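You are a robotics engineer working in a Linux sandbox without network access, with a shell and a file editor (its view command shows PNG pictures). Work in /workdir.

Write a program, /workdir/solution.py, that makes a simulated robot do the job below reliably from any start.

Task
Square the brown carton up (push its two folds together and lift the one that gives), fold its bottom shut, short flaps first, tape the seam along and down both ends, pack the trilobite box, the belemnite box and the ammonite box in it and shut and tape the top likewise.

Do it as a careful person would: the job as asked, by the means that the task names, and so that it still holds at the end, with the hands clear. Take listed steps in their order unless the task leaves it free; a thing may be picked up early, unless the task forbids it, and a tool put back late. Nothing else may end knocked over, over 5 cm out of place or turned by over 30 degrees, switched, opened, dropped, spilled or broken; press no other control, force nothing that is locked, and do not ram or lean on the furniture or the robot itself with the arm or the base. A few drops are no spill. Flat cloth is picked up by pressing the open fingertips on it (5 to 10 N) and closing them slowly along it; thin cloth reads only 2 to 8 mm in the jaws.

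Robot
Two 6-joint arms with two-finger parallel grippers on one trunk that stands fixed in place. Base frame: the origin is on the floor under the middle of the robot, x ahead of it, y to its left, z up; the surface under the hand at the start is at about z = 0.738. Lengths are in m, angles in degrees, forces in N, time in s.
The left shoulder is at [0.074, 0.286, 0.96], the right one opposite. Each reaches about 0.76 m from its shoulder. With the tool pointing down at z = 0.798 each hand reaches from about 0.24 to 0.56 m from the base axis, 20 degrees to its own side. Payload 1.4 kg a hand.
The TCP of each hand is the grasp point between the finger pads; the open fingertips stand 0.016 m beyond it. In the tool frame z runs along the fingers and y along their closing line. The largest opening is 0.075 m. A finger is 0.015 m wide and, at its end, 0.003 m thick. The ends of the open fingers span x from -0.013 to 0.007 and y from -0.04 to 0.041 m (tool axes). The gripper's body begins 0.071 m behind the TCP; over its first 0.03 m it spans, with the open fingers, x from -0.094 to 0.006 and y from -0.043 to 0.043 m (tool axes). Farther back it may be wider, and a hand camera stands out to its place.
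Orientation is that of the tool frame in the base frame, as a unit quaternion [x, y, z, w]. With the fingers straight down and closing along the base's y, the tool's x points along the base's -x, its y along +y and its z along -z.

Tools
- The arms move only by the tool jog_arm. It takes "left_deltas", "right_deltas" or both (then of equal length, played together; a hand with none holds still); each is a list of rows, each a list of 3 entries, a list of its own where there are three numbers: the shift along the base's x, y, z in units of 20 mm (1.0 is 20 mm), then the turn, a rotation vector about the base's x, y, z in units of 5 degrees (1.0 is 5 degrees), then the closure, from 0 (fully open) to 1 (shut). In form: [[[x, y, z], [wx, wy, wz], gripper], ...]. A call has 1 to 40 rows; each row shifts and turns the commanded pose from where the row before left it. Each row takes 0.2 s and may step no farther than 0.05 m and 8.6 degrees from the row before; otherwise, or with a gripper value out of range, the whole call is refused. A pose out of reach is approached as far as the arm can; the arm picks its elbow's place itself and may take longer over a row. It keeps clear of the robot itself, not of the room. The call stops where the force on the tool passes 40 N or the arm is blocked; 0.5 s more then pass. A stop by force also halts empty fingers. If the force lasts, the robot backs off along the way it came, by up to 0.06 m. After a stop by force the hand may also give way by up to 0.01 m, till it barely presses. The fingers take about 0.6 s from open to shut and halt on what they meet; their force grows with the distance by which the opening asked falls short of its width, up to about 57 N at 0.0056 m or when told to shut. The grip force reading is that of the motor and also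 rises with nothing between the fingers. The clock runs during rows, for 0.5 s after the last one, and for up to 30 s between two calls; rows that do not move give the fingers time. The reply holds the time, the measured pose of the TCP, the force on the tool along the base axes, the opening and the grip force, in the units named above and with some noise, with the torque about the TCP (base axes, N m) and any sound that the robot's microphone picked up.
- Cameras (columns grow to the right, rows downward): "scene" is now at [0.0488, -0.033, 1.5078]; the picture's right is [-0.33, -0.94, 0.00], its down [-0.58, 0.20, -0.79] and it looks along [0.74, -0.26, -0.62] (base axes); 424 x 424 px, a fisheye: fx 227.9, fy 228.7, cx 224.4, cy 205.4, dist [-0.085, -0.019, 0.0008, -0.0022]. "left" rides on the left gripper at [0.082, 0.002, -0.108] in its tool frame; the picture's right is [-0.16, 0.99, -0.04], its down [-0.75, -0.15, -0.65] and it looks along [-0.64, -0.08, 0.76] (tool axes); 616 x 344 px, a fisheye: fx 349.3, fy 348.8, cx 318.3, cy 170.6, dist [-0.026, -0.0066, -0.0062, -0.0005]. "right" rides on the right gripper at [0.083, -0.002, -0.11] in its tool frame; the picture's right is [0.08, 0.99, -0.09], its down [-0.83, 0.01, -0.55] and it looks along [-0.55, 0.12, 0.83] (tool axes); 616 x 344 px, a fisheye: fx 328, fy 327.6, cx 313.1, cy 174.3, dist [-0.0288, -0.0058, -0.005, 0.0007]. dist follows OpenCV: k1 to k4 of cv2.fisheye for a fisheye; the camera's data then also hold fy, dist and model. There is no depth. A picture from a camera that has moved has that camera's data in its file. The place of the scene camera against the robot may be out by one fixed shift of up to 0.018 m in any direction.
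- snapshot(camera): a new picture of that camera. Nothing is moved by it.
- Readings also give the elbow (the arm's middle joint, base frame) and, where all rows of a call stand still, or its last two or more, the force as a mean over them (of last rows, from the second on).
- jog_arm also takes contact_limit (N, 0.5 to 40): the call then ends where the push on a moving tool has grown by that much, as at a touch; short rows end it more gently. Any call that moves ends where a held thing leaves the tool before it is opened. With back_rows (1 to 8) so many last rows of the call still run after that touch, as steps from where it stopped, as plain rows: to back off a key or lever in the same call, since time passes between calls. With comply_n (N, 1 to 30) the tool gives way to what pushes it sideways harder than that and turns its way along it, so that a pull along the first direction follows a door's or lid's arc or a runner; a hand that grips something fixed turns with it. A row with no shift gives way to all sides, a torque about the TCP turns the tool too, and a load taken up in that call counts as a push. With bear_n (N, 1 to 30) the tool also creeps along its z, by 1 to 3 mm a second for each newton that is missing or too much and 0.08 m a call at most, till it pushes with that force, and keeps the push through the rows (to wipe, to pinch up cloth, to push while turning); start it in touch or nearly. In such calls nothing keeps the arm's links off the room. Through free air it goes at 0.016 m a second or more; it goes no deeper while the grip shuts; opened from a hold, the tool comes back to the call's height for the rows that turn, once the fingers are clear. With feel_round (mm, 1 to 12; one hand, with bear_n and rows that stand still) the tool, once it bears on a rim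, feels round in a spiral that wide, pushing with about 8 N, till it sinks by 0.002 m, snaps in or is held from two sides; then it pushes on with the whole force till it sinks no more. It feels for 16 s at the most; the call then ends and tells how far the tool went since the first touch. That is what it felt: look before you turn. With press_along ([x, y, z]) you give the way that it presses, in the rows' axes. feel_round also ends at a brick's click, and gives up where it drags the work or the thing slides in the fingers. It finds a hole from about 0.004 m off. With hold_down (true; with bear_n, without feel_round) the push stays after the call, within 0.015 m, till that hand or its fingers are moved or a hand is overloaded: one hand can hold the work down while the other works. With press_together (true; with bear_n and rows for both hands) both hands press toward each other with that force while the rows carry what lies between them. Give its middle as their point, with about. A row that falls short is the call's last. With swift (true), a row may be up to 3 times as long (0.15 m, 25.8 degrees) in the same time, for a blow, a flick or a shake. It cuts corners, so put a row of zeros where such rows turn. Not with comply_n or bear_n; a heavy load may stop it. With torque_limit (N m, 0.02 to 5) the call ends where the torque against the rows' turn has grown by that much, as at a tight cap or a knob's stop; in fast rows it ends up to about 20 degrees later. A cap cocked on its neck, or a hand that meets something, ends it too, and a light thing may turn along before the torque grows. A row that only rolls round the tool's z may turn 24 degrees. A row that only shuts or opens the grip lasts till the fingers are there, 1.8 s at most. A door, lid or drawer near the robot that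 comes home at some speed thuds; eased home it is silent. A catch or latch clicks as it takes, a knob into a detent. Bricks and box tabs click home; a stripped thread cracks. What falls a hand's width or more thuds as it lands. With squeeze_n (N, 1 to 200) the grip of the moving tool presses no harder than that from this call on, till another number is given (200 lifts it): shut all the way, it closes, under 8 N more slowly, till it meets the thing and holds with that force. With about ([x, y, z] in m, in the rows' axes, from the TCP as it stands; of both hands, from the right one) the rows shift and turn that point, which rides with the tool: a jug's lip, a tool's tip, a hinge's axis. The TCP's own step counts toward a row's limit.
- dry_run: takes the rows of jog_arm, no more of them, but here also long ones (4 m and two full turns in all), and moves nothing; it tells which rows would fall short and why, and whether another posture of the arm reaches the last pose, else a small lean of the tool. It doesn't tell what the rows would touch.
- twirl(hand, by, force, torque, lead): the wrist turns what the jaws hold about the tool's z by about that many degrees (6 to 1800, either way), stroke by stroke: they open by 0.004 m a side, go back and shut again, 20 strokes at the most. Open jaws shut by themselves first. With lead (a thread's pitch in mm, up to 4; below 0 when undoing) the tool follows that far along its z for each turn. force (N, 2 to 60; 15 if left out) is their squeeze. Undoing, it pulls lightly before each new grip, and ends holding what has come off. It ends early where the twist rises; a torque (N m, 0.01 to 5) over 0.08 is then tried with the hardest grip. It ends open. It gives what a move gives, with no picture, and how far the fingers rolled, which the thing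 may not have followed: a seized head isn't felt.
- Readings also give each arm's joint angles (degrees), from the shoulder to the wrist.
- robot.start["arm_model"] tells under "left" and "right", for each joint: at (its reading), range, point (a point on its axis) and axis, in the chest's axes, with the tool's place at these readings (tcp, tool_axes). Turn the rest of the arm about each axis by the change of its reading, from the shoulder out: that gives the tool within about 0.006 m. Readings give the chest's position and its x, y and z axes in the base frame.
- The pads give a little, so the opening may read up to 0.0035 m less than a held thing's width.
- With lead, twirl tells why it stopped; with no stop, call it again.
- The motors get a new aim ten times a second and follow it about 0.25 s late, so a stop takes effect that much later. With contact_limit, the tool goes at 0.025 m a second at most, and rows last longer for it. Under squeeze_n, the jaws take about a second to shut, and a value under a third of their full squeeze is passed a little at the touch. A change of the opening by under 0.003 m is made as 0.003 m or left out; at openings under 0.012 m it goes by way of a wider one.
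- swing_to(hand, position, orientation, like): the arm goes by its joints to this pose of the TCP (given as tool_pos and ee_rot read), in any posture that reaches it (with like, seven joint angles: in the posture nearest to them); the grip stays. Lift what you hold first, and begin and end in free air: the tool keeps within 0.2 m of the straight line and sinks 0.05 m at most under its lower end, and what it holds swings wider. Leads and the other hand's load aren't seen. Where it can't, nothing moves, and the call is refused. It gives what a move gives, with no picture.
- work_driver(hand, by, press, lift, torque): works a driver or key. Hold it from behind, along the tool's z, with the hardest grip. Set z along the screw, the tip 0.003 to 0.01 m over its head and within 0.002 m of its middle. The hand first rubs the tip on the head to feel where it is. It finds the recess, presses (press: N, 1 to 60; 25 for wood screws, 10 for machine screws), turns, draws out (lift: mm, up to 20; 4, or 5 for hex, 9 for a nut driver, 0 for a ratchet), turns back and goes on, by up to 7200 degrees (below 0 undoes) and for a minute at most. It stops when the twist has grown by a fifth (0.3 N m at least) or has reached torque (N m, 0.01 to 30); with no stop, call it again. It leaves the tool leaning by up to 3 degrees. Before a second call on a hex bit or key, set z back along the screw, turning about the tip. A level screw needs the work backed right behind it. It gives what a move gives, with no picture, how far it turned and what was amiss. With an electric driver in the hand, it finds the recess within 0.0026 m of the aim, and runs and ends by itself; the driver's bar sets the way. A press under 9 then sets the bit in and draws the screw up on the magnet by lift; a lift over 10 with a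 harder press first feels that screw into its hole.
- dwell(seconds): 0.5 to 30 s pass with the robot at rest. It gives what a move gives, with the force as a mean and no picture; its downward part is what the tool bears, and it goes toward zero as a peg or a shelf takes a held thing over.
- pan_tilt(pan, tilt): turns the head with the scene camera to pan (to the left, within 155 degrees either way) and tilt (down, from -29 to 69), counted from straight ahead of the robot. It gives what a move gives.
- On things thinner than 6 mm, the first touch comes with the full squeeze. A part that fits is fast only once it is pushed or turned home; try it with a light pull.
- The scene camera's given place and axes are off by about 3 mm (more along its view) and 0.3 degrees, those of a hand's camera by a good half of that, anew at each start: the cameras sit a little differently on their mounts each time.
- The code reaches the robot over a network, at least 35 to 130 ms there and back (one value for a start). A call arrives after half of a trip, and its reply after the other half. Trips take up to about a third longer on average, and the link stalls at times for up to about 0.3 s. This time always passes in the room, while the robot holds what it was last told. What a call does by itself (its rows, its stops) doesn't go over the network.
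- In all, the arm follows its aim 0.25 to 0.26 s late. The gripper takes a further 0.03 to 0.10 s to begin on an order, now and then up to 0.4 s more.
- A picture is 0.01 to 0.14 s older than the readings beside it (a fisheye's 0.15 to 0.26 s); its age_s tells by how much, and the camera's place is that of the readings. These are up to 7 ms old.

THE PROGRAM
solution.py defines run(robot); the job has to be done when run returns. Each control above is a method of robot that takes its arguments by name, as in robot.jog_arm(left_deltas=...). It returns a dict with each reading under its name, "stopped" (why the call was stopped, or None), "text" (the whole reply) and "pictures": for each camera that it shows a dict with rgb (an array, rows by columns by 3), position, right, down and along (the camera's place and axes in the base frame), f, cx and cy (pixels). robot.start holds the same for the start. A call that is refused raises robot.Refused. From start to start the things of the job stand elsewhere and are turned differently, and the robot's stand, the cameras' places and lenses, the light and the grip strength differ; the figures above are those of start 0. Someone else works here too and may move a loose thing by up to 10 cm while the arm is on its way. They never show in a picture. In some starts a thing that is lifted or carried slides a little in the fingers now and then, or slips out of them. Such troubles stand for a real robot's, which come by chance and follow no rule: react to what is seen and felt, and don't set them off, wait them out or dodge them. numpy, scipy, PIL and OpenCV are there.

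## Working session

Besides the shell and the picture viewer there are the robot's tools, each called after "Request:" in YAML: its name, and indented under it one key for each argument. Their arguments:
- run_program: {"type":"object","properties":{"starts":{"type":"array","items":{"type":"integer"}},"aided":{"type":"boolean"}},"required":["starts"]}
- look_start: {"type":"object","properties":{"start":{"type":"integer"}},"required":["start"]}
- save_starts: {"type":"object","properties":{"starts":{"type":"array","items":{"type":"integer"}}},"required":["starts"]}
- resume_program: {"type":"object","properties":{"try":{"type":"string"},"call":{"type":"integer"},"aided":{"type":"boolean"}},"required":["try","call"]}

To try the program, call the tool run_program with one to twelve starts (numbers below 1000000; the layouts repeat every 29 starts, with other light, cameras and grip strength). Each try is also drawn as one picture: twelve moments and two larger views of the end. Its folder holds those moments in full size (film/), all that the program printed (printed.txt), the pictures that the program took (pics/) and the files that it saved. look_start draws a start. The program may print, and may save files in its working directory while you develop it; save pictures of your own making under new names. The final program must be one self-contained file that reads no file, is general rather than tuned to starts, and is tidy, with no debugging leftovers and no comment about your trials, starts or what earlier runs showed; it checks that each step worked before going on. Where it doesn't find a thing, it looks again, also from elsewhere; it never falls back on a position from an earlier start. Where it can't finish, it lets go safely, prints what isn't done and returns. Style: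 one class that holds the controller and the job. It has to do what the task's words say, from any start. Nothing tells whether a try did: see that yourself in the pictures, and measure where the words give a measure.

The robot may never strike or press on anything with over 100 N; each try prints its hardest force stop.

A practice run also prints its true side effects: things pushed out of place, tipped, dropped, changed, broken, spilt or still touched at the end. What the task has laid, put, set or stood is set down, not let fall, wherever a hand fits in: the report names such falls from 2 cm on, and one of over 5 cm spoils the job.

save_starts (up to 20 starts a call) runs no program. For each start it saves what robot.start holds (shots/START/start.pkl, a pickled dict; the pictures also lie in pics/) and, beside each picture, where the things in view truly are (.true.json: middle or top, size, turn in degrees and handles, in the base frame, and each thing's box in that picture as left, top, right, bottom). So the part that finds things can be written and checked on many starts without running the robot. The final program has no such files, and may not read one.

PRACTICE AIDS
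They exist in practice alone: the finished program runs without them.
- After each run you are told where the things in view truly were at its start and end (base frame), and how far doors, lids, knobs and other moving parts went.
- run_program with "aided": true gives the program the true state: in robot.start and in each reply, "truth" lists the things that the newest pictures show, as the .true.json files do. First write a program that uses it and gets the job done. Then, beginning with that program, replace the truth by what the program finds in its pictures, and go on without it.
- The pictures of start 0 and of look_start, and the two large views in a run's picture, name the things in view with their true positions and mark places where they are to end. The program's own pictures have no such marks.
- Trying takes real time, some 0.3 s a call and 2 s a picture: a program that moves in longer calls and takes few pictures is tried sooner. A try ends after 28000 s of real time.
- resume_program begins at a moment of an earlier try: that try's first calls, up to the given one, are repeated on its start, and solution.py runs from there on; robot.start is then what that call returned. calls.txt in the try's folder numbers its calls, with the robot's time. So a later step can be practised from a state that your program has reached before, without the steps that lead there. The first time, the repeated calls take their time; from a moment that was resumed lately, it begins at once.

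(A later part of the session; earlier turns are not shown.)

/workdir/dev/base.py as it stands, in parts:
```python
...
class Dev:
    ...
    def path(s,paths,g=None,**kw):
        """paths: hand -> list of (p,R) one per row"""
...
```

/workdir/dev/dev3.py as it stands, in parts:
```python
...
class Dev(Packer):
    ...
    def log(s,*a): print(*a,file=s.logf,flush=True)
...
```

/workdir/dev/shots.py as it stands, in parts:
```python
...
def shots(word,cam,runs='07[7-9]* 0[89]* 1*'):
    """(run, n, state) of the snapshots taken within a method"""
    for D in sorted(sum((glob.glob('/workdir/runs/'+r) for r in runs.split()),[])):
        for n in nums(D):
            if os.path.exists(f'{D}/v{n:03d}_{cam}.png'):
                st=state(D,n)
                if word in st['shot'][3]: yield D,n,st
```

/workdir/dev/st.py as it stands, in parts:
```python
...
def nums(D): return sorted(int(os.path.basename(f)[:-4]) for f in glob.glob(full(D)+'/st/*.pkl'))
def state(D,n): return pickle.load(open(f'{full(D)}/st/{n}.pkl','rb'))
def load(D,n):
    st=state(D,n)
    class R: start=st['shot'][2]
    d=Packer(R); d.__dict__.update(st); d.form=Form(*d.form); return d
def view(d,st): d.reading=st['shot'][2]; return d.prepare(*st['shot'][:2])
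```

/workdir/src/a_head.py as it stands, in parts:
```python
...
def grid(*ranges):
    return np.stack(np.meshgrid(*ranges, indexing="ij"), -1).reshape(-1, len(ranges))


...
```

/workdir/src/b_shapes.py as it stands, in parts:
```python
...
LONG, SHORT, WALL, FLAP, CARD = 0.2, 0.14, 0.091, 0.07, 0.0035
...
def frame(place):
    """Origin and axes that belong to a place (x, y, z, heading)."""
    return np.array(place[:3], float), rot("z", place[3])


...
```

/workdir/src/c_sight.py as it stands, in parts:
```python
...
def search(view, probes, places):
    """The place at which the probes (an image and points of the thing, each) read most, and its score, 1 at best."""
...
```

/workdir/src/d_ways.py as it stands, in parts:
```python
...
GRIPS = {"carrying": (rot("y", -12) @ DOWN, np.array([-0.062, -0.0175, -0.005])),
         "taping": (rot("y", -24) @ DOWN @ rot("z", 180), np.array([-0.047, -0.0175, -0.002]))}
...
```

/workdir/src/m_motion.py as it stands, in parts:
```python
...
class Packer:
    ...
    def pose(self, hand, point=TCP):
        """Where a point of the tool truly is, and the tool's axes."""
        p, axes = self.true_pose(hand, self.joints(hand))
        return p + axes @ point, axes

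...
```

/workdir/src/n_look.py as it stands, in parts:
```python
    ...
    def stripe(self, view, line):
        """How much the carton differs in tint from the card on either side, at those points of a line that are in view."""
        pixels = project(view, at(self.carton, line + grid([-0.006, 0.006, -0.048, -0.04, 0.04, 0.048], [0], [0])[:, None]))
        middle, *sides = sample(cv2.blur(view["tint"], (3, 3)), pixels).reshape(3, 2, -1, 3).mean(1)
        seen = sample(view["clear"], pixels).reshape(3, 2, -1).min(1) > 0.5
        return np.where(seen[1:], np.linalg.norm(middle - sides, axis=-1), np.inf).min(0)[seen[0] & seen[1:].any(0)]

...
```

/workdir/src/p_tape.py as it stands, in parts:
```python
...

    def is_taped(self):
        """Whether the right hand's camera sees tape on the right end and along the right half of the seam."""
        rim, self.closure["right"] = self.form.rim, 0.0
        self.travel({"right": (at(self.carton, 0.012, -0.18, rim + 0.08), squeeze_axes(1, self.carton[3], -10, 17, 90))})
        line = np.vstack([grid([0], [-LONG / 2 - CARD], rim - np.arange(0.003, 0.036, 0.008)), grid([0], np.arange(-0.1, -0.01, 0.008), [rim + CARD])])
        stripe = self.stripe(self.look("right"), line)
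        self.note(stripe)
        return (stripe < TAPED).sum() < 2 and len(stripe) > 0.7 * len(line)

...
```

View /tmp/a.png

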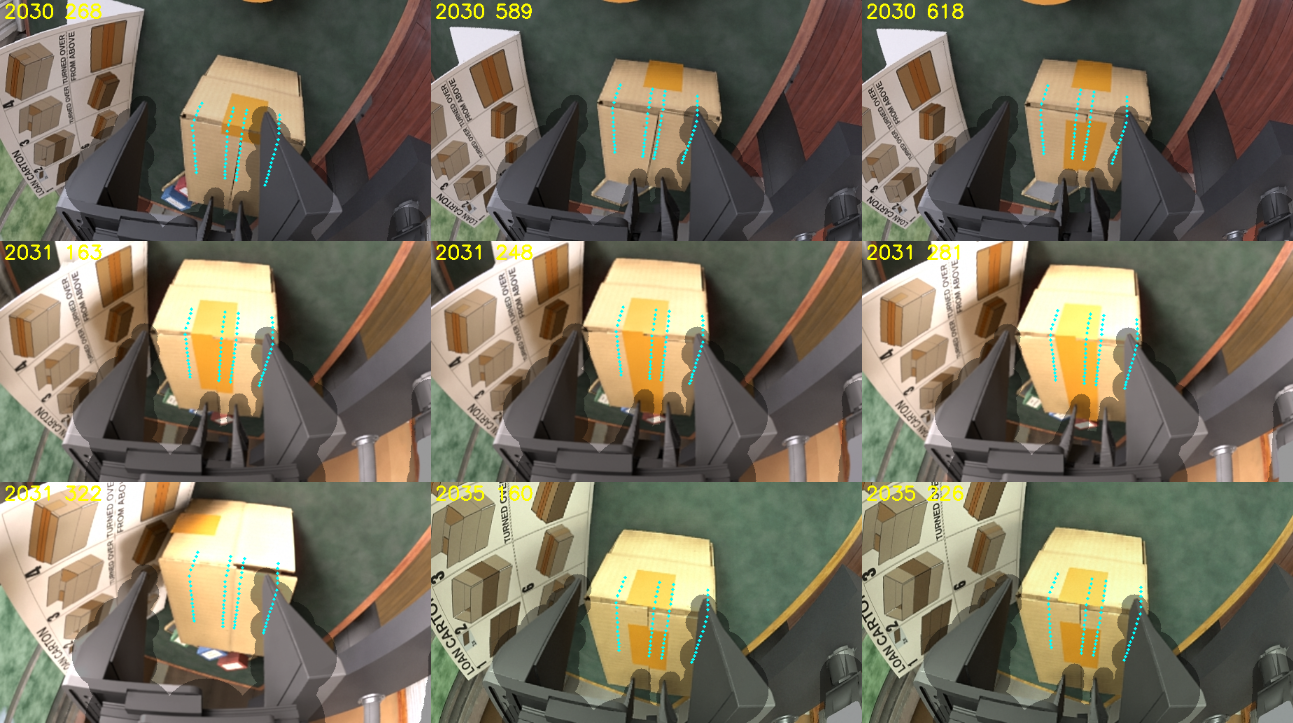

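```bash
cd /workdir && cat dev/lr; W=230 dev/lr 093_start2030 245 262; echo; W=230 dev/lr 093_start2030 568 584; echo;  W=230 dev/lr 093_start2035 140 154
```

```text
#!/bin/bash
# lr RUN from to : log lines of these calls
awk -v a=$2 -v b=$3 '/^[0-9]+ t/{n=$1} n>=a&&n<=b' $(ls -d /workdir/runs/*$1* | tail -n 1)/log.txt | sed -E "s/ w0//g; s/sweep<//; s/<(fold_flaps|lay_strip|shove|pack|square_up)//; s/ (ftf|btf|ltf|rtf)=-?[0-4]\b//g; s/ +/ /g; ${Q:-s/ q\[[^]]*\]//g}" | grep -vE "^ # [0-9]* (scene|left|right) *$|${4:-settle}" | cut -c1-${W:-180}
246 t394 jaws<pick_up r [426,-693,762] e[0,1,-2] w22 NEAR {'r:gun': -36} gun=[467,-660,767,17,0]
247 t396 take_gun r [430,-691,780] e[0,3,-8] w22 gun=[468,-660,802,17,1]
248 t404 travel r [509,-528,1069] e[0,3,-6] w22 gun=[488,-551,1029,52,91]
 # 249 scene gun=[490,-552,1030,30,91]
 seen [464,-335] 8 moved 1 q0.95 err[5,-1]2
250 t406 roll r [479,-459,841] e[-3,5,-6] w22 gun=[486,-510,976,43,91]
252 t409 roll r [478,-444,867] e[-3,6,-4] F[-2,6,1] w22 heard:rip C=[460,-334,854,6,90] gun=[483,-501,1004,13,92]
253 t411 roll r [477,-444,889] e[-3,6,-6] F[-2,6,2] w22 heard:rip gun=[483,-501,1026,21,92]
254 t414 roll r [477,-420,930] e[0,4,1] w22 gun=[478,-459,1064,-52,93]
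257 t416 roll r [482,-431,921] e[5,-6,6] F[1,0,-9] w22 heard:rip C=[464,-334,854,6,90] fbf=90 ftf=-6 btf=9 gun=[483,-464,1059,-48,94]
258 t419 roll r [468,-323,921] e[6,0,6] F[0,1,-9] w22 heard:snap C=[459,-334,854,6,90] btf=6 gun=[468,-360,1060,-45,95]
259 t422 roll r [478,-381,1034] e[9,-6,5] w22 C=[457,-334,854,6,90] gun=[473,-415,1169,-48,94]
 # 260 right gun=[472,-414,1167,-49,94]
261 t430 travel<put_down r [422,-655,788] e[-3,1,0] w22 gun=[469,-617,807,21,3]
262 t432 put_down<put_gun r [420,-660,768] e[-1,-2,4] w22 gun=[472,-620,773,20,2]

568 t968 take_gun r [430,-660,782] e[-2,2,-7] w22 gun=[463,-626,801,21,1]
569 t976 travel r [460,-537,1005] e[-2,5,-2] w22 gun=[448,-558,970,11,94]
 # 570 scene gun=[450,-558,972,6,95]
 seen [456,-342] -4 moved 0 q0.93 err[5,-1]0
571 t978 roll r [441,-464,777] e[-7,8,-3] w22 gun=[450,-517,915,12,94]
573 t981 roll r [449,-449,803] e[0,8,0] F[-1,7,0] w22 gun=[455,-507,944,-1,96]
574 t983 roll r [450,-448,827] e[0,9,-1] F[-1,7,0] w22 gun=[455,-507,968,-2,96]
575 t986 roll r [455,-428,866] e[4,2,4] w22 gun=[459,-466,1011,-45,96]
578 t989 roll r [442,-430,843] e[-9,1,-5] F[3,0,-9] w22 btf=90 gun=[454,-467,990,-57,94]
579 t991 roll r [449,-321,842] e[-8,9,-6] F[1,1,-8] w22 gun=[462,-359,990,-51,94]
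580 t994 roll r [461,-386,967] e[7,-4,6] w22 btf=88 gun=[461,-420,1115,-45,97]
 # 581 right gun=[460,-419,1112,-46,96]
582 t1002 travel<put_down r [422,-656,790] e[-3,0,1] w22 gun=[457,-622,803,21,3]
583 t1003 put_down<put_gun r [422,-660,773] e[0,-2,9] w22 gun=[462,-625,772,20,2]
584 t1004 let_go<put_down r [427,-660,757] e[2,-3,9] w22 gun=[462,-625,770,20,1]

140 t281 travel r [461,-430,1081] e[-2,3,1] w22 gun=[445,-451,1042,67,91]
 # 141 scene gun=[446,-451,1042,54,91]
 seen [402,-242] 12 moved 1 q0.95 err[0,-3]0
142 t283 roll r [426,-365,854] e[-2,4,1] w22 gun=[437,-413,991,19,91]
144 t286 roll r [422,-345,876] e[-3,11,-1] F[-2,6,1] w22 heard:rip C=[404,-235,860,14,90] gun=[434,-399,1013,13,92]
145 t288 roll r [421,-341,899] e[-4,15,-2] F[-3,6,1] w22 heard:rip C=[407,-230,860,15,90] gun=[433,-395,1035,35,91]
146 t290 roll r [421,-322,944] e[3,4,8] w22 C=[407,-231,860,15,90] gun=[424,-355,1085,-55,92]
148 t292 roll r [415,-328,921] e[-4,-1,-1] F[2,0,-9] w22 gun=[424,-360,1064,-77,90]
149 t295 roll r [395,-226,921] e[-4,4,0] F[1,1,-9] w22 heard:snap, rip gun=[402,-260,1064,-65,91]
150 t297 roll r [420,-281,1039] e[10,1,4] w22 heard:snap gun=[419,-313,1179,-58,92]
 # 151 right gun=[418,-313,1178,-59,92]
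152 t306 travel<put_down r [241,-684,796] e[-2,0,1] w22 gun=[286,-656,817,10,1]
153 t307 put_down<put_gun r [236,-685,772] e[-3,0,2] w22 gun=[286,-656,777,10,2]
154 t308 let_go<put_down r [242,-684,754] e[-1,0,0] w22 gun=[285,-656,773,10,1]
```

```bash
cd /workdir && cat src/m_motion.py
```

```text
class Trouble(Exception):
    """A step could not be done."""


class Slip(Trouble):
    """A thing has slipped out of the fingers."""


class Packer:
    def __init__(self, robot):
        self.robot = robot
        self.reading = robot.start
        self.offset = {hand: np.zeros(6) for hand in SIDE}
        self.shift = {hand: np.zeros(3) for hand in SIDE}
        self.load = {hand: (0.0, TCP) for hand in SIDE}
        self.closure = {hand: 0.0 for hand in SIDE}
        self.cargo = {hand: () for hand in SIDE}
        self.bracket = {hand: np.zeros(3) for hand in SIDE}
        self.obstacles = {"stand": BODY}
        self.sight, self.table, self.brown, self.light = np.zeros(3), 0.74, 0.35, 0.6
        self.form = Form("flat", UPENDED, (0, 0, 0, 0), 0.0)
        self.carton = self.gun = self.green = self.felt = self.backdrop = None
        self.spot = self.parking = self.gun_home = None
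        self.face, self.boxes, self.taken, self.fallen = 1, {}, {}, set()
        self.sent, self.goal, self.slack, self.aim = {}, {}, {}, {}
        for hand in SIDE:
            self.resync(hand)

    # ------------------------------------------------------------------ motion

    def call(self, name, **arguments):
        reply = getattr(self.robot, name)(**arguments)
        if "left_tool_pos" in reply:
            self.reading = reply
        return reply

    def joints(self, hand):
        return np.delete(np.array(self.reading[hand + "_joint angles"], float), 2)

    def width(self, hand):
        return self.reading[hand + "_grip_width"]

    def torques(self, hand, q, push=TCP, point=TIP):
        """Joint torques from the arm's own weight, and from its load and its push at a point of the tool."""
        p, axes, points, hinges = forward(hand, q)
        centres = np.array([points[1:3].mean(0), points[2:4].mean(0), points[4], points[4] + 0.035 * axes[:, 2],
                            p + axes @ [-0.04, 0, -0.09]])
        weights = np.triu(np.ones((6, 6)))[:, 1:] * [12.8, 9.8, 4.4, 3.4, 7.4]
        own = np.cross(weights @ centres - weights.sum(1)[:, None] * points, -Z)
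        weight, centre = self.load[hand]
        outer = np.cross(p + axes @ centre - points, -weight * Z) - np.cross(p + axes @ point - points, push)
        return (own * hinges).sum(1), (outer * hinges).sum(1)

    def true_pose(self, hand, q):
        p, axes = forward(hand, q + self.offset[hand] + FLEX * sum(self.torques(hand, q)))[:2]
        return p + self.shift[hand], axes

    def pose(self, hand, point=TCP):
        """Where a point of the tool truly is, and the tool's axes."""
        p, axes = self.true_pose(hand, self.joints(hand))
        return p + axes @ point, axes

    def aimed(self, hand, point=TCP):
        p, axes = self.aim[hand][:2]
        return p + axes @ point, axes

    def resync(self, hand):
        self.sent[hand] = np.array(self.reading[hand + "_tool_pos"]), from_quaternion(self.reading[hand + "_ee_rot"])
        self.goal[hand], self.slack[hand] = self.joints(hand), np.zeros(6)
        self.aim[hand] = (*self.pose(hand), np.zeros(3), TIP)

    def recover(self, hand):
        """After a stop the commanded pose isn't known: command the pose in which the hand is."""
        self.resync(hand)
        try:
            self.call("swing_to", hand=hand, position=list(self.reading[hand + "_tool_pos"]),
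                      orientation=list(self.reading[hand + "_ee_rot"]), like=list(self.reading[hand + "_joint angles"]))
        except self.robot.Refused:
            pass

    def margin(self, hand, p, axes, point=TCP):
        """Degrees left to the nearest joint limit in these poses."""
        return joint_margin(inverse(hand, p - axes @ point - self.shift[hand], axes) - self.offset[hand])

    def balls(self, hand, p, axes, opening):
        centres, radii = arm_balls(hand, p - self.shift[hand], axes, opening, self.cargo[hand])
        return centres + self.shift[hand], radii

    def gaps(self, hand, p, axes, opening=0.0, other=False, touch=(), **instead):
        """Room between the arm in these poses and the obstacles, of which the fingertips may touch some, and the other arm."""
        centres, radii = self.balls(hand, p, axes, opening)
        worth = np.clip(0.12 / np.linalg.norm(centres - (p + axes @ TIP)[..., None, :], axis=-1), 1, 3)
        room = {}
        for name, boxes in {**self.obstacles, **instead}.items():
            if boxes:
                gaps = (np.min([box_distance(centres, box) for box in boxes], 0) - radii) * worth
                room[name] = gaps[..., 8 * (name in touch):].min(-1)
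        if other:
            theirs, sizes = self.balls(MATE[hand], *other[:2], self.width(MATE[hand]))
            apart = (centres ** 2).sum(-1)[..., None] - 2 * centres @ theirs.T + (theirs ** 2).sum(-1)
            room["arm"] = (np.sqrt(np.abs(apart)) - radii[:, None] - sizes).min((-1, -2))
        return room

    def ease(self, hand, p, axes, point=TIP, touch=("table", "carton"), **more):
        """How comfortable poses are: below 0 they can't be taken, at 1 there is room to spare."""
        p = p - axes @ point
        axes = np.broadcast_to(axes, p.shape + (3,))
        ease = np.minimum(self.margin(hand, p, axes) / 15, 1)
        able = ease > -0.5
        if able.any():
            room = np.min(list(self.gaps(hand, p[able], axes[able], touch=touch, **more).values()), 0)
            ease[able] = np.minimum(ease[able], room / 0.025)
        ease[~able] -= 5
        return ease

    def stance(self, hand, positions, liked, point=TIP, **more):
        """The tool axes, near those that are liked, in which all these positions are easiest; and that ease."""
        ease = self.ease(hand, np.array(positions)[:, None], TILTS @ liked, point, **more).min(0)
        best = np.argmax(np.minimum(ease, 0.25 + ease / 4) - TILTED / 70)
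        return TILTS[best] @ liked, ease[best]

    def reachable(self, hand, p, axes, point):
        """The axes, tilted no more than need be, with which a point of the tool gets to a position."""
        for _ in range(25):
            if self.margin(hand, p, axes, point) > 1.5:
                break
            axes = least(NUDGES @ axes, -self.margin(hand, p, NUDGES @ axes, point))
        return axes

    def wanted_joints(self, hand, aim):
        """The readings that belong to an aim, and how far the motors give under its forces."""
        q = inverse(hand, aim[0] - self.shift[hand], aim[1])
        own, outer = self.torques(hand, q, *aim[2:])
        return q - self.offset[hand] - FLEX * (own + outer), COMPLIANCE * outer

    def bows(self, hand, *ends):
        """Ever wider ways between two poses, by evenly turning joints, as positions and axes."""
        t, top = np.linspace(0, np.pi, 25)[:, None], max(p[2] for p, _ in ends)
        for level, rise, back in BOWS:
            lifted = [np.r_[p[:2], max(p[2], top + level)] for p, _ in ends]
            q0, q1 = (inverse(hand, p - self.shift[hand], end[1]) for p, end in zip(lifted, ends))
            plain, turns = map(np.array, zip(*[forward(hand, q)[:2] for q in q0 + (q1 - q0) * (1 - np.cos(t)) / 2]))
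            bow = plain + self.shift[hand] + np.sin(t) * (rise * Z + back * unit((shoulder(hand) - plain) * [1, 1, 0]))
            path = np.vstack([np.linspace(ends[0][0], bow[0], 5, False), bow, np.linspace(bow[-1], ends[1][0], 6)[1:]])
            turns = np.vstack([[ends[0][1]] * 5, turns, [ends[1][1]] * 5])
            yaw, bend = (inverse(hand, path - self.shift[hand], turns) - self.offset[hand]).T[[0, 3]]
            relief = np.minimum(0.7 * lack(np.max([*bend[[0, -1]], JOINT_HIGH[3] - 10]), bend), 40)
            yield path, rot("z", SIDE[hand] * yaw) @ rot("y", -relief) @ rot("z", -SIDE[hand] * yaw) @ turns

    def route(self, hand, p, axes, other):
        """Aims that lead to a pose in a bow that clears the obstacles."""
        opening, options = max(self.width(hand), (1 - self.closure[hand]) * OPENING), []
        for path, turns in self.bows(hand, self.aim[hand][:2], (p, axes)):
            room = np.array([*self.gaps(hand, path, turns, opening, other).values(), self.margin(hand, path, turns) / 200])
            wanted = np.min([room[:, end, None] + np.linalg.norm(path - path[end], axis=1) / 8 for end in (0, -1)], 0)
            options.append(((np.minimum(wanted, 0.035) - room).max() + len(options) / 4000, path, turns))
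            if options[-1][0] < 0.008:
                break
        _, path, turns = min(options, key=lambda option: option[0])
        q = inverse(hand, path - self.shift[hand], turns)
        spins = [np.linalg.norm(turn_of(b @ a.T)) for a, b in zip(turns, turns[1:])]
        rows = np.max([np.linalg.norm(np.diff(path, axis=0), axis=1) * 175, spins, np.abs(np.diff(q, axis=0)).max(1)], 0)
        rows = np.r_[0, np.cumsum(rows + 1e-6)] / (5 if self.load[hand][0] else 6.7)
        t = np.linspace(0, 1, int(rows[-1]) + 3)[1:]
        q = np.transpose([np.interp((t - np.sin(2 * np.pi * t) / 25) * rows[-1], rows, joint) for joint in q.T])
        return [(p + self.shift[hand], axes, TCP, TIP) for p, axes in (forward(hand, row)[:2] for row in q)]

    def command(self, hand, aim):
        """The pose to send for an aim: past it by what the joints give and by their friction."""
        q, give = self.wanted_joints(hand, aim)
        goal = q - give / max(1, np.abs(give).max() / 18)
        change = goal - self.goal[hand]
        self.slack[hand] += np.minimum(np.abs(change) / 0.25, 1) * (np.sign(change) * FRICTION - self.slack[hand])
        self.goal[hand], self.aim[hand] = goal, aim
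        return forward(hand, np.clip(goal + self.slack[hand], JOINT_LOW, JOINT_HIGH))[:2]

    def play(self, paths, **options):
        """Run the hands' aims together; False if the robot stopped short."""
        rows = {hand: [] for hand in paths}
        for i in range(max(map(len, paths.values()))):
            steps = {}
            for hand, path in paths.items():
                p, axes = self.command(hand, path[min(i, len(path) - 1)])
                steps[hand] = (p - self.sent[hand][0]) / 0.02, turn_of(axes @ self.sent[hand][1].T) / 5
                self.sent[hand] = p, axes
            parts = int(max(max(np.linalg.norm(d) / 2.45, np.linalg.norm(w) / 1.69) for d, w in steps.values())) + 1
            for hand, (d, w) in steps.items():
                rows[hand] += [[(d / parts).tolist(), (w / parts).tolist(), float(self.closure[hand])]] * parts
        for i in range(0, len(rows[hand]), 40):
            reply = self.call("jog_arm", **{hand + "_deltas": rows[hand][i:i + 40] for hand in paths}, **options)
            short = SIDE if reply["stopped"] else paths if any("out of reach" in key for key in reply) else ()
            pressing = {hand: [self.aim[hand]] for hand in short if hand not in paths and self.aim[hand][2].any()}
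            for hand in short:
                self.recover(hand)
            if pressing:
                self.play(pressing)
            for hand, (name, width, _) in self.taken.items():
                if self.width(hand) < 0.6 * width or "left the tool" in str(reply["stopped"]):
                    self.let_go(hand, OPENING)
                    self.fallen.add(name)
                    raise Slip(f"the {name} slips out of the fingers")
            if short:
                return False
        return True

    def sweep(self, stops, point=TIP, step=0.03, turn=6.0, **options):
        """Lead a point of each hand's tool straight through its (position, axes[, push]) stops, the hands in step."""
        paths = {hand: [self.aim[hand]] for hand in stops}
        for together in zip(*stops.values()):
            starts = [(p + axes @ point, axes, push) for p, axes, push, _ in (path[-1] for path in paths.values())]
            legs = np.array([[stop[0] - p, turn_of(stop[1] @ axes.T), (stop[2] if len(stop) > 2 else TCP) - push]
                             for stop, (p, axes, push) in zip(together, starts)])
            count = int((np.linalg.norm(legs, axis=-1) / [step, turn, 3]).max() - 1e-6) + 1
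            for t in np.arange(1, count + 1) / count:
                for hand, (p, axes, push), (shift, spin, more) in zip(paths, starts, legs * t):
                    axes = self.reachable(hand, p + shift, turn_by(spin) @ axes, point)
                    paths[hand].append((p + shift - axes @ point, axes, push + more, point))
        return self.play({hand: path[1:] for hand, path in paths.items()}, **options)

    def move(self, hand, *stops, **options):
        return self.sweep({hand: stops}, **options)

    def nudge(self, hand, by, push=TCP, point=TIP, **options):
        p, axes = self.aimed(hand, point)
        return self.move(hand, (p + by, axes, push), point=point, **options)

    def travel(self, goals, point=TIP):
        """Take a point of each hand's tool through free air to a position, with these axes."""
        goals = {hand: (p, self.reachable(hand, p, axes, point)) for hand, (p, axes) in goals.items()}
        for within in (0.018, 0.03, 0.03):
            paths = {hand: self.route(hand, p - axes @ point, axes, len(goals) == 1 and self.aim[MATE[hand]])
                     for hand, (p, axes) in goals.items()}
            if self.play(paths) and all(np.linalg.norm(self.miss(hand)) < within for hand in goals):
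                return
            for hand in goals:
                self.recover(hand)
                self.nudge(hand, 0.04 * Z)
        raise Trouble("the arm's way is blocked")

    def rest(self, *hands, out=35):
        """Take hands to the side, out of the scene camera's way."""
        self.travel({hand: (shoulder(hand) + rot("z", -out * SIDE[hand]) @ [0.27, 0, 0.03],
                            rot("z", -out * SIDE[hand]) @ rot("y", -15) @ DOWN) for hand in hands})

    def jaws(self, hand, opening, **options):
        self.closure[hand] = float(np.clip(1 - opening / OPENING, 0, 1))
        self.play({hand: [self.aim[hand]]}, **options)

    def miss(self, hand, point=TIP):
        return self.pose(hand, point)[0] - self.aimed(hand, point)[0]

    def settle(self, *hands, point=TIP, within=0.0015, tries=3):
        """Work off what friction leaves between aim and pose, in free air."""
        for _ in range(tries):
            late = [hand for hand in hands if np.linalg.norm(self.miss(hand, point)) > within]
            if not late:
                return
            for hand in late:
                error = self.wanted_joints(hand, self.aim[hand])[0] - self.joints(hand)
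                slack = self.slack[hand]
                onward = np.where(error * slack > 0, slack + error * [1, 1, 1, 0.6, 0.6, 0.6], np.sign(error) * FRICTION * 0.8)
                self.slack[hand] = np.where(np.abs(error) > [0.1, 0.1, 0.12, 0.2, 0.2, 0.4], np.clip(onward, -3, 3), slack)
            self.play({hand: [self.aim[hand]] for hand in late})
```

```bash
cd /workdir && cat dev/dev3.py dev/st.py dev/shots.py; python3 - <<'E'
import json,glob
f=sorted(glob.glob('shots/1001/*scene*.true.json')+glob.glob('shots/1001/pics/*scene*.true.json'))
print(f)
j=json.load(open(f[0]))
for t in (j if isinstance(j,list) else j.get('things',j)):
    if 'gun' in str(t) or 'tape' in str(t): print(t if not isinstance(t,str) else (t,j[t]))
E
```

```text
import pickle, glob, time, sys
A=np.array
def r3(v,n=3): return str(np.round(np.asarray(v,float),n).tolist()).replace('.0,',',').replace('.0]',']').replace(', ',',').replace('-0,','0,').replace('-0]','0]')
def mm(p): p=A(p,float); return r3(np.r_[p[:3]*1e3,p[3:]],0).replace(',nan','')
class Dev(Packer):
    SKIP=('robot','reading','logf','recf')
    def __init__(s,robot,run=None,n=None):
        s.n=0; s.truth={}; s.extra=''
        super().__init__(robot)
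        if run: s.__dict__.update(pickle.load(open(glob.glob(f'/workdir/runs/{run}*/st/{n}.pkl')[0],'rb')))
        s.form=Form(*s.form); s.obstacles['stand']=BODY; s.logf=open('log.txt','w'); import os; os.makedirs('st',exist_ok=True)
        for t in robot.start.get('truth') or []: s.truth[t['name']]=dict(t,n=s.n)
    def log(s,*a): print(*a,file=s.logf,flush=True)
    def peek(s,camera='scene'): s.call('snapshot',camera=camera)
    def note(s,*a): s.log('  note',*[('%.3g'%v if isinstance(v,float) else r3(v) if isinstance(v,np.ndarray) else v) for v in a])
    def track(s,*a,**k):
        old=s.carton; r=super().track(*a,**k); t=s.true_carton() if s.truth else None
        s.log('  seen',mm(s.carton[:2]),'%.0f'%s.carton[3],'moved %.0f'%(r*1e3),'sk%.0f'%s.form.skew*int(abs(s.form.skew)>4.5),'q%.2f'%s.q,'' if t is None else 'err'+mm((s.carton-t[:4])[:2])+'%.0f'%wrap(s.carton[3]-t[3],180)); return r
    def match(s,*a):
        r=super().match(*a); s.q=r[2]; return r
    def go(s,first=0,last=99):
        try:
            for i,(name,f) in list(enumerate(s.steps()))[first:last+1]:
                s.log('==',i,name,'call',s.n); s.began=s.n; f()
                if i!=1: s.peek()
            s.log('== DONE')
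        except (Trouble,s.robot.Refused) as e: s.log('TROUBLE',e)
        except Exception as e:
            import traceback; s.log('TROUBLE crash',traceback.format_exc()[-500:].replace('\n',' '))
    def force(s,h,point=None):
        q=s.joints(h); point=s.aim[h][3] if point is None else point; t0=s.torques(h,q,TCP,point)[1]
        J=np.transpose([s.torques(h,q,e,point)[1]-t0 for e in np.eye(3)])*COMPLIANCE[:,None]
        return np.linalg.lstsq(J,q-s.goal[h]-COMPLIANCE*t0,rcond=None)[0]
    def where(s):
        f=sys._getframe(2); o=[]
        while f:
            if f.f_code.co_name not in('sweep','move','nudge','<lambda>','<listcomp>','call','play','look','run','<module>','wrapped') and 'self' in f.f_locals and f.f_locals['self'] is s: o.append(f.f_code.co_name)
            f=f.f_back
        return '<'.join(o[:2])
    def call(s,name,**a):
        r=super().call(name,**a); s.n+=1
        for t in r.get('truth') or []: s.truth[t['name']]=dict(t,n=s.n)
        if name=='snapshot':
            st={k:v for k,v in s.__dict__.items() if k not in s.SKIP}; st['form']=tuple(s.form)
            if name=='snapshot':
                c=a['camera']; d=r['pictures'][c]; st['shot']=(c,d,{k:v for k,v in s.reading.items() if k not in('pictures','text','truth')},s.where())
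                cv2.imwrite(f'v{s.n:03d}_{c}.png',d['rgb'][...,::-1]); s.log('  #',s.n,c,s.change())
            pickle.dump(st,open(f'st/{s.n}.pkl','wb'))
        if name=='swing_to': s.log('  SWING',s.n,a['hand'],r.get('stopped'))
        if name=='jog_arm':
            ex=' '.join(k[:24]+':'+str(v)[:60] for k,v in r.items() if not k.startswith(('left_','right_','chest','head','left joints','right joints')) and k not in('t','text','truth','pictures','stopped') and v and 'so far' not in k and 'stopped' not in k)
            s.extra=ex
            if r['stopped']: s.log('  STOP',r['stopped'][10:130],r.get('heard') or '')
        return r
    def play(s,paths,**o):
        aims={h:p[-1] for h,p in paths.items()}; warn={}
        for h,p in paths.items():
            P,R=A([a[0] for a in p]),A([a[1] for a in p]); m=s.margin(h,P,R).min()
            if m<0: warn[h[0]+':MARGIN']=round(m)
            for k,g in s.gaps(h,P,R,max(s.width(h)*bool(s.load[h][0]),(1-s.closure[h])*.075),len(paths)==1 and s.aim[MATE[h]],('table','carton','gun')).items():
                if g.min()<0 and (k!='carton' or 'travel' in s.where()): warn[h[0]+':'+k]=round(g.min()*1e3)
        ok=super().play(paths,**o)
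        if warn: s.extra+=' NEAR '+str(warn)
        s.log(s.n,f"t{s.reading['t']:.0f}",s.where(),' | '.join(f"{h[0]} {mm(s.pose(h,a[3])[0])} e{mm(s.pose(h,a[3])[0]-a[0]-a[1]@a[3])}{' F'+r3(s.force(h),0) if np.any(a[2]) else ''} w{s.width(h)*1e3:.0f} q{r3(s.joints(h),0)}" for h,a in aims.items()),s.extra+s.change())
        return ok
    def true_carton(s):
        T=s.truth; n=max(t.get('n',0) for t in T.values()); c=T['brown carton']; F={k[13:]:A(t['centre']) for k,t in T.items() if t.get('n',0)==n and k.startswith('brown') and 'centre' in t}
        P=[(F[a]+F[b])/2 for a,b in(('','back wall'),('left wall','right wall'),*[(f'{i} {e} flap',f'{j} {e} flap') for e in('top','bottom') for i,j in(('left','right'),('front','back'))]) if a in F and b in F]
        return np.r_[P[0] if P else [np.nan]*3,[wrap(c['yaw']+90),c['tilt']] if '' in F else [np.nan]*2]
    def change(s):
        T=s.truth
        if 'brown carton' not in T: return ''
        now={'C':mm(s.true_carton()),**{''.join(w[0] for w in k.split()[2:]):'%.0f'%(t['now']+1e-3) for k,t in T.items() if 'now' in t and 'back wall' not in k and 'right wall' not in k}}
        now.update({k.split()[-1][:3] if 'box' not in k else k[:3]:mm(np.r_[t['centre'],t.get('yaw',0),t.get('tilt',0)]) for k,t in T.items() if 'brown' not in k and 'centre' in t})
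        now={k:v.replace('-0','0') for k,v in now.items()}; old=getattr(s,'shown',now); s.shown=now
        return ''.join(f' {k}={v}' for k,v in now.items() if old.get(k,v)!=v)
def traced(*names):
    def short(v):
        if isinstance(v,tuple) and len(v)==4 and isinstance(v[2],list): v=(v[0],v[1],v[2][0],v[3])
        if isinstance(v,dict): return '{'+' '.join(f'{k[:4]}:{short(x)}' for k,x in v.items())+'}' if 'rgb' not in v else 'view'
        if isinstance(v,np.ndarray): return mm(v) if v.ndim==1 and len(v)>2 else 'z'+r3(v[:,2],2)+'x'+r3(v[:,0],2) if v.shape==(3,3) else r3(v) if v.size<3 else '..'
        if isinstance(v,(tuple,list)): return '('+' '.join(map(short,v[:6]))+')'
        return '%.3g'%v if isinstance(v,(float,np.floating)) else str(v)[:12]
    for name in names:
        def make(name):
            def wrapped(s,*a,**k):
                t=time.process_time(); r=getattr(Packer,name)(s,*a,**k); t=time.process_time()-t
                s.log('!',name,short(r),'%.1fs'%t if t>.5 else ''); return r
            return wrapped
        setattr(Dev,name,make(name))
traced('lay_strip','plan_box','plan_stand','plan_long','plan_short','is_open','prise','choose_spot','flat_place')
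import sys,glob,pickle,os; sys.path[:0]=['/workdir','/workdir/dev']
from solution import *
import solution as S
def tile(ims,cols):
    h=max(i.shape[0] for i in ims); w=max(i.shape[1] for i in ims)
    W=np.zeros((-(-len(ims)//cols)*h,cols*w,3),np.uint8)
    for k,i in enumerate(ims): W[k//cols*h:k//cols*h+i.shape[0],k%cols*w:k%cols*w+i.shape[1]]=np.clip(i,0,255)
    return W
def show(ims,cols): cv2.imwrite('/tmp/a.png',tile(ims,cols)[...,::-1])
def full(D): return D if '/' in D else sorted(glob.glob(f'/workdir/runs/{D}*' if len(D)==3 else f'/workdir/runs/*{D}'))[-1]
def nums(D): return sorted(int(os.path.basename(f)[:-4]) for f in glob.glob(full(D)+'/st/*.pkl'))
def state(D,n): return pickle.load(open(f'{full(D)}/st/{n}.pkl','rb'))
def load(D,n):
    st=state(D,n)
    class R: start=st['shot'][2]
    d=Packer(R); d.__dict__.update(st); d.form=Form(*d.form); return d
def view(d,st): d.reading=st['shot'][2]; return d.prepare(*st['shot'][:2])
from st import *
def shots(word,cam,runs='07[7-9]* 0[89]* 1*'):
    """(run, n, state) of the snapshots taken within a method"""
    for D in sorted(sum((glob.glob('/workdir/runs/'+r) for r in runs.split()),[])):
        for n in nums(D):
            if os.path.exists(f'{D}/v{n:03d}_{cam}.png'):
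                st=state(D,n)
                if word in st['shot'][3]: yield D,n,st
['shots/1001/pics/000_scene.true.json']
```

```bash
cd /workdir && cat > /tmp/t.py <<'E'
from shots import *
for D,n,st in list(shots('lay_strip','right','093_start2030'))[:1]:
    print(st['truth']['tape gun'] if 'tape gun' in st['truth'] else st['truth'].keys())
E
cp /tmp/t.py dev/t_x.py; dev/py dev/t_x.py; sed -n 1,60p src/b_shapes.py
```

```text
dict_keys(['brown carton', 'trilobite box', 'brown carton inside', 'belemnite box', 'ammonite box', 'brown carton left bottom flap', 'brown carton front bottom flap', 'brown carton left wall', 'brown carton back bottom flap', 'brown carton left top flap', 'brown carton back wall', 'brown carton front top flap', 'brown carton right bottom flap', 'brown carton back top flap', 'loan board', 'red tape gun', 'carton leaflet', 'polishing cloth', 'brown carton right top flap', 'brown carton right wall'])
# The things. The carton's x runs along its short walls and its y along its long walls, from the middle of its foot.
LONG, SHORT, WALL, FLAP, CARD = 0.2, 0.14, 0.091, 0.07, 0.0035
TUBE = WALL / 2 + FLAP + 0.001
UPENDED, UPRIGHT = WALL + FLAP + 0.001, WALL + CARD
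FLAT = [(0.005 * Z, np.eye(3), np.array([TUBE - 0.001, (LONG + SHORT) / 2 - 0.002, 0.005]))]
FACES = {"left": Y, "right": -Y, "near": -X, "far": X}
CORNERS = np.array([[i, j, k] for i in (-1, 1) for j in (-1, 1) for k in (-1, 1)])
# The gun's x runs from its handle to its roller; z points up from its middle as it lies.
GUN_HEIGHT, GUN_WEIGHT = 0.029, 4.5
HANDLE, ROLL, ROLLER = np.array([[-0.092, -0.0175, 0], [0.034, 0.0075, 0], [0.141, -0.05, 0]])
GUN = [(HANDLE, np.eye(3), np.array([0.062, 0.011, 0.016])), (ROLLER, np.eye(3), np.array([0.011, 0.011, 0.027]))] + [
    (ROLL, rot("z", turn), np.array([0.052, 0.0215, 0.025])) for turn in (0, 45, 90, 135)]
RED_PARTS = [(HANDLE, np.eye(3), np.array([0.062, 0.01, 0.016]))] + [
    (ROLL + 0.026 * Z, rot("z", turn), np.array([0.0365, 0.0098, 0.0002])) for turn in range(0, 180, 30)]
GUN_BALLS = np.array([[x, -0.0175, 0, 0.017] for x in (-0.138, -0.11, -0.08, -0.05)]
                     + [[0.034 + x, 0.0075 + y, 0, 0.028] for x in (-0.024, 0.024) for y in (-0.024, 0.024)]
                     + [[0.14, y, z, 0.014] for y in (-0.05, -0.025) for z in (-0.014, 0.014)])
LEAFLET = [(np.array([0.1, 0, 0.095]), rot("y", 18), np.array([0.065, 0.21, 0.15]))]
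BOARD = [(0.007 * Z, np.eye(3), np.array([0.062, 0.14, 0.007]))]
TABLE = [(np.array([0.65, -0.2, -0.05]), np.eye(3), np.array([0.5, 1, 0.05]))]
# A box's place is the middle of its lid.
BOX_HEIGHT, BOARD_HEIGHT, BOX_WEIGHT = 0.036, 0.008, 1.1
BOX = [(-BOX_HEIGHT / 2 * Z, np.eye(3), np.array([0.04, 0.025, BOX_HEIGHT / 2]))]
SPECIMENS = {"trilobite": [-0.12, -0.02, 0.14], "belemnite": [-0.055, 0.1, -0.045], "ammonite": [0.26, -0.12, -0.14]}


def gun_shape(place, face, parts=GUN):
    """The gun's parts at a place, as it lies on its proper face (1) or on the other one (-1)."""
    return placed(place + [0, 0, GUN_HEIGHT, 0], [(centre * [1, face, 1], axes, half) for centre, axes, half in parts])


def frame(place):
    """Origin and axes that belong to a place (x, y, z, heading)."""
    return np.array(place[:3], float), rot("z", place[3])


def at(place, *point):
    origin, axes = frame(place)
    return origin + np.squeeze(np.array(point, float)) @ axes.T


def at_all(places, points):
    return places[:, None, :3] + points @ rot("z", -places[:, 3])


def placed(place, boxes):
    origin, axes = frame(place)
    return [(origin + axes @ centre, axes @ own, half) for centre, own, half in boxes]


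def slab(start, end, across, half_width, half_thickness=0.002):
    along = unit(end - start)
    return ((start + end) / 2, np.stack([across, along, np.cross(across, along)], 1),
            np.array([half_width, np.linalg.norm(end - start) / 2, half_thickness]))


def folds(angle):
    """The folds of the lying carton, opened so far: lower left, lower right, upper right, upper left."""
    lower = np.array([[0, LONG / 2, CARD], [0, -LONG / 2, CARD]])
    return np.vstack([lower, lower[::-1] + SHORT * rot("x", -angle) @ -Y])
```

```bash
cd /workdir && cat > dev/t_x.py <<'E'
from shots import *
import re
first=True
for D,n,st in shots('lay_strip','right','091* 093*'):
    g=st['truth']['red tape gun']
    if first: print(g); first=False
    d=load(D,n); d.reading=st['shot'][2]
    p,R=d.pose('right'); own,spot=GRIPS['taping']
    L=open(D+'/log.txt').read().split('\n'); i=[k for k,l in enumerate(L) if l.startswith(f'  # {n} ')][0]
    H=[]; 
    for l in L[i-14:i]:
        if ' roll' in l or 'roll<' in l:
            m=re.search(r'heard:([a-z, ]+?)( [A-Za-z]+=|$)',l); t=re.search(r'gun=\[.*?,(-?\d+)\]',l)
            if ' F[' in l: H.append((t.group(1) if t else '')+(m.group(1).replace('rip','r').replace('snap','S').replace(', ','') if m else '-'))
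    w=R@own.T@Z; C=frame(d.carton)[1]
    res=''
    for m in nums(D):
        if m>n and os.path.exists(f'{D}/v{m:03d}_right.png'):
            s2=state(D,m)
            if 'is_taped' in s2['shot'][3]:
                e=load(D,m); v=view(e,s2); rim=e.form.rim
                line = np.vstack([grid([0], [-LONG / 2 - CARD], rim - np.arange(0.003, 0.036, 0.008)[::-1]), grid([0], np.arange(-0.1, -0.01, 0.008), [rim + CARD])])
                ss=[e.stripe(v,line+[x,0,0]) for x in np.arange(-.024,.025,.004)]
                k=np.argmax([np.minimum(s,.6).sum() for s in ss]); res=''.join('#' if x>.24 else '.' for x in ss[k])+' %d'%(k*4-24)
                break
    print(D[-13:-10],D[-4:],n,'hand tilt %.0f yaw %.0f'%(np.degrees(np.arccos(w[2])),np.degrees(np.arcsin(w@C[:,1]))),'true',round(g['tilt']),' '.join(H),res)
E
dev/py dev/t_x.py
```

```text
{'name': 'red tape gun', 'centre': [0.355, -0.447, 0.992], 'size': [0.307, 0.125, 0.058], 'yaw': -2.0, 'tilt': 92, 'foot_top_z': [0.837, 1.146], 'handles': [[0.351, -0.43, 1.085]], 'n': 156}
091 2036 156 hand tilt 109 yaw 0 true 92  ################# -24
091 2036 164 hand tilt 106 yaw -2 true 89 93rr 87r 85rr ################# -24
091 2036 210 hand tilt 109 yaw 0 true 92  ################# -24
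091 2036 217 hand tilt 110 yaw -1 true 93 93rr 91r 91rr ################# -24
091 2036 381 hand tilt 109 yaw 0 true 92  .###..########### -12
091 2036 389 hand tilt 110 yaw -1 true 93 92- 90- 91rr .###..########### -12
091 2036 434 hand tilt 109 yaw 0 true 92  ################# 8
091 2036 441 hand tilt 110 yaw -1 true 92 93rSrr 90r 90rr ################# 8
091 2042 181 hand tilt 107 yaw -2 true 95  ##########....... -24
091 2042 188 hand tilt 110 yaw -1 true 97 94r 98r 99S ##########....... -24
091 2042 210 hand tilt 109 yaw -0 true 93  ################# 20
091 2042 219 hand tilt 111 yaw -1 true 93 93r 92r 93rr ################# 20
091 2042 261 hand tilt 109 yaw 0 true 93  ################# -8
091 2042 269 hand tilt 111 yaw -2 true 94 92r 93r 93rr ################# -8
091 2042 513 hand tilt 109 yaw 0 true 93  ################# 12
091 2042 521 hand tilt 111 yaw -1 true 94 93rSr 93r 93rr ################# 12
091 2042 567 hand tilt 109 yaw -0 true 97  ....#........#### -16
091 2042 574 hand tilt 109 yaw -2 true 97 97- 97- 97- ....#........#### -16
091 2042 595 hand tilt 109 yaw 0 true 103  .............#### -16
091 2042 602 hand tilt 111 yaw -1 true 104 103- 103- 103- .............#### -16
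091 2042 623 hand tilt 109 yaw 0 true 93  ################# -12
091 2042 630 hand tilt 111 yaw -1 true 94 93rSr 93r 93rr ################# -12
091 2045 161 hand tilt 108 yaw -0 true 91  ################# -24
091 2045 169 hand tilt 110 yaw -1 true 93 91rr 87r 93rr ################# -24
091 2045 216 hand tilt 109 yaw 0 true 93  ################# 20
091 2045 223 hand tilt 111 yaw -1 true 94 93r 92r 93rr ################# 20
091 2045 425 hand tilt 109 yaw 1 true 92  ################# 12
091 2045 433 hand tilt 110 yaw -1 true 94 93rSr 92r 92rr ################# 12
091 2045 476 hand tilt 109 yaw 0 true 93  ################# -16
091 2045 483 hand tilt 111 yaw -1 true 94 95rSrr 92- 92rr ################# -16
091 2046 146 hand tilt 106 yaw -2 true 92  ################# -24
091 2046 153 hand tilt 109 yaw 0 true 94 91rrr 86r 92rr ################# -24
091 2046 197 hand tilt 109 yaw 0 true 93  ################# -24
091 2046 206 hand tilt 110 yaw -1 true 93 94rr 91- 89rr ################# -24
091 2046 412 hand tilt 109 yaw -0 true 92  ################# -8
091 2046 418 hand tilt 105 yaw -3 true 89 94- 91- 86rr ################# -8
091 2046 463 hand tilt 109 yaw 0 true 93  ################# -12
091 2046 471 hand tilt 107 yaw 1 true 91 94- 91- 91rr ################# -12
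091 2048 164 hand tilt 109 yaw 0 true 92  ################# -24
091 2048 173 hand tilt 111 yaw -1 true 93 93rr 91r 92rr ################# -24
091 2048 217 hand tilt 109 yaw 0 true 92  ################# -24
091 2048 225 hand tilt 111 yaw -1 true 94 92rr 92r 92rr ################# -24
091 2048 430 hand tilt 109 yaw 0 true 92  ################# -12
091 2048 438 hand tilt 111 yaw -1 true 94 92rSr 92r 92rr ################# -12
091 2048 481 hand tilt 109 yaw 0 true 92  ################# -12
091 2048 490 hand tilt 111 yaw -1 true 93 92rSr 92r 92rr ################# -12
093 2030 260 hand tilt 92 yaw 0 true 94 92r 92r 94r 95S ################# 20
093 2030 291 hand tilt 92 yaw 1 true 93 92r 91r 86r 91Sr 92rr ################# 4
093 2030 361 hand tilt 91 yaw 1 true 95 94r 94r 93r 94rr ################# 20
093 2030 581 hand tilt 91 yaw 0 true 96 96- 96- 94- 94- .....#......##### -8
093 2030 610 hand tilt 92 yaw 1 true 93 93rSr 95- 91r 91rr ......########### -8
093 2030 639 hand tilt 92 yaw 0 true 93 94rSr 93r 90r 91rr ################# -20
093 2031 155 hand tilt 92 yaw 0 true 93 92r 92r 94r 94rr ################# -20
093 2031 185 hand tilt 92 yaw 0 true 93 92r 92r 92r 93rr ################# 24
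093 2031 240 hand tilt 92 yaw 0 true 93 93r 92r 91r 92rr ################# -16
093 2031 272 hand tilt 92 yaw 1 true 95 94r 94r 93r 94rr ################# -16
093 2031 303 hand tilt 92 yaw 1 true 93 92r 92r 92r 92rr ...............## 16
093 2031 553 hand tilt 91 yaw 0 true 94 94rSr 93r 93r 94rr ################# 4
093 2031 604 hand tilt 91 yaw 0 true 92 93rSr 93r 91r 92rr ################# -4
093 2035 151 hand tilt 91 yaw 1 true 92 92r 91r 90- 91Sr #####....######## 8
093 2035 247 hand tilt 91 yaw 1 true 92 92r 92r 91r 92rr ################# 16
093 2035 366 hand tilt 91 yaw 1 true 93 92r 92r 92r 92rr ################# 16
093 2035 575 hand tilt 91 yaw 1 true 92 93rSr 93r 90r 91rr ################# 4
093 2035 626 hand tilt 90 yaw 0 true 94 95- 95- 93r 94rr ....############# -12
093 2035 657 hand tilt 90 yaw 0 true 92 93rSr 93r 91r 91rr ################# -8
093 2049 153 hand tilt 91 yaw 1 true 93 93r 93r 92r 93rr ################# 16
093 2049 206 hand tilt 92 yaw 1 true 93 93r 93r 92r 92rr ################# 8
093 2049 393 hand tilt 91 yaw 0 true 93 93rSr 93r 92r 92rr ################# -12
093 2049 446 hand tilt 91 yaw 1 true 93 93rSr 93r 91r 92rr ################# -12
093 2050 155 hand tilt 92 yaw 0 true 93 92r 92r 93r 93rr ################# 4
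093 2050 206 hand tilt 92 yaw 0 true 93 93r 92r 92r 92rr ################# 12
093 2051 152 hand tilt 91 yaw 0 true 93 93r 92- 93r 93rr ################# 16
093 2051 204 hand tilt 92 yaw 0 true 93 92r 91r 91r 91rr ################# 4
093 2051 424 hand tilt 92 yaw 1 true 92 92rSr 92r 91r 91rr ################# -12
093 2051 475 hand tilt 91 yaw 0 true 93 92rSr 92r 90r 90rr ################# -12
```

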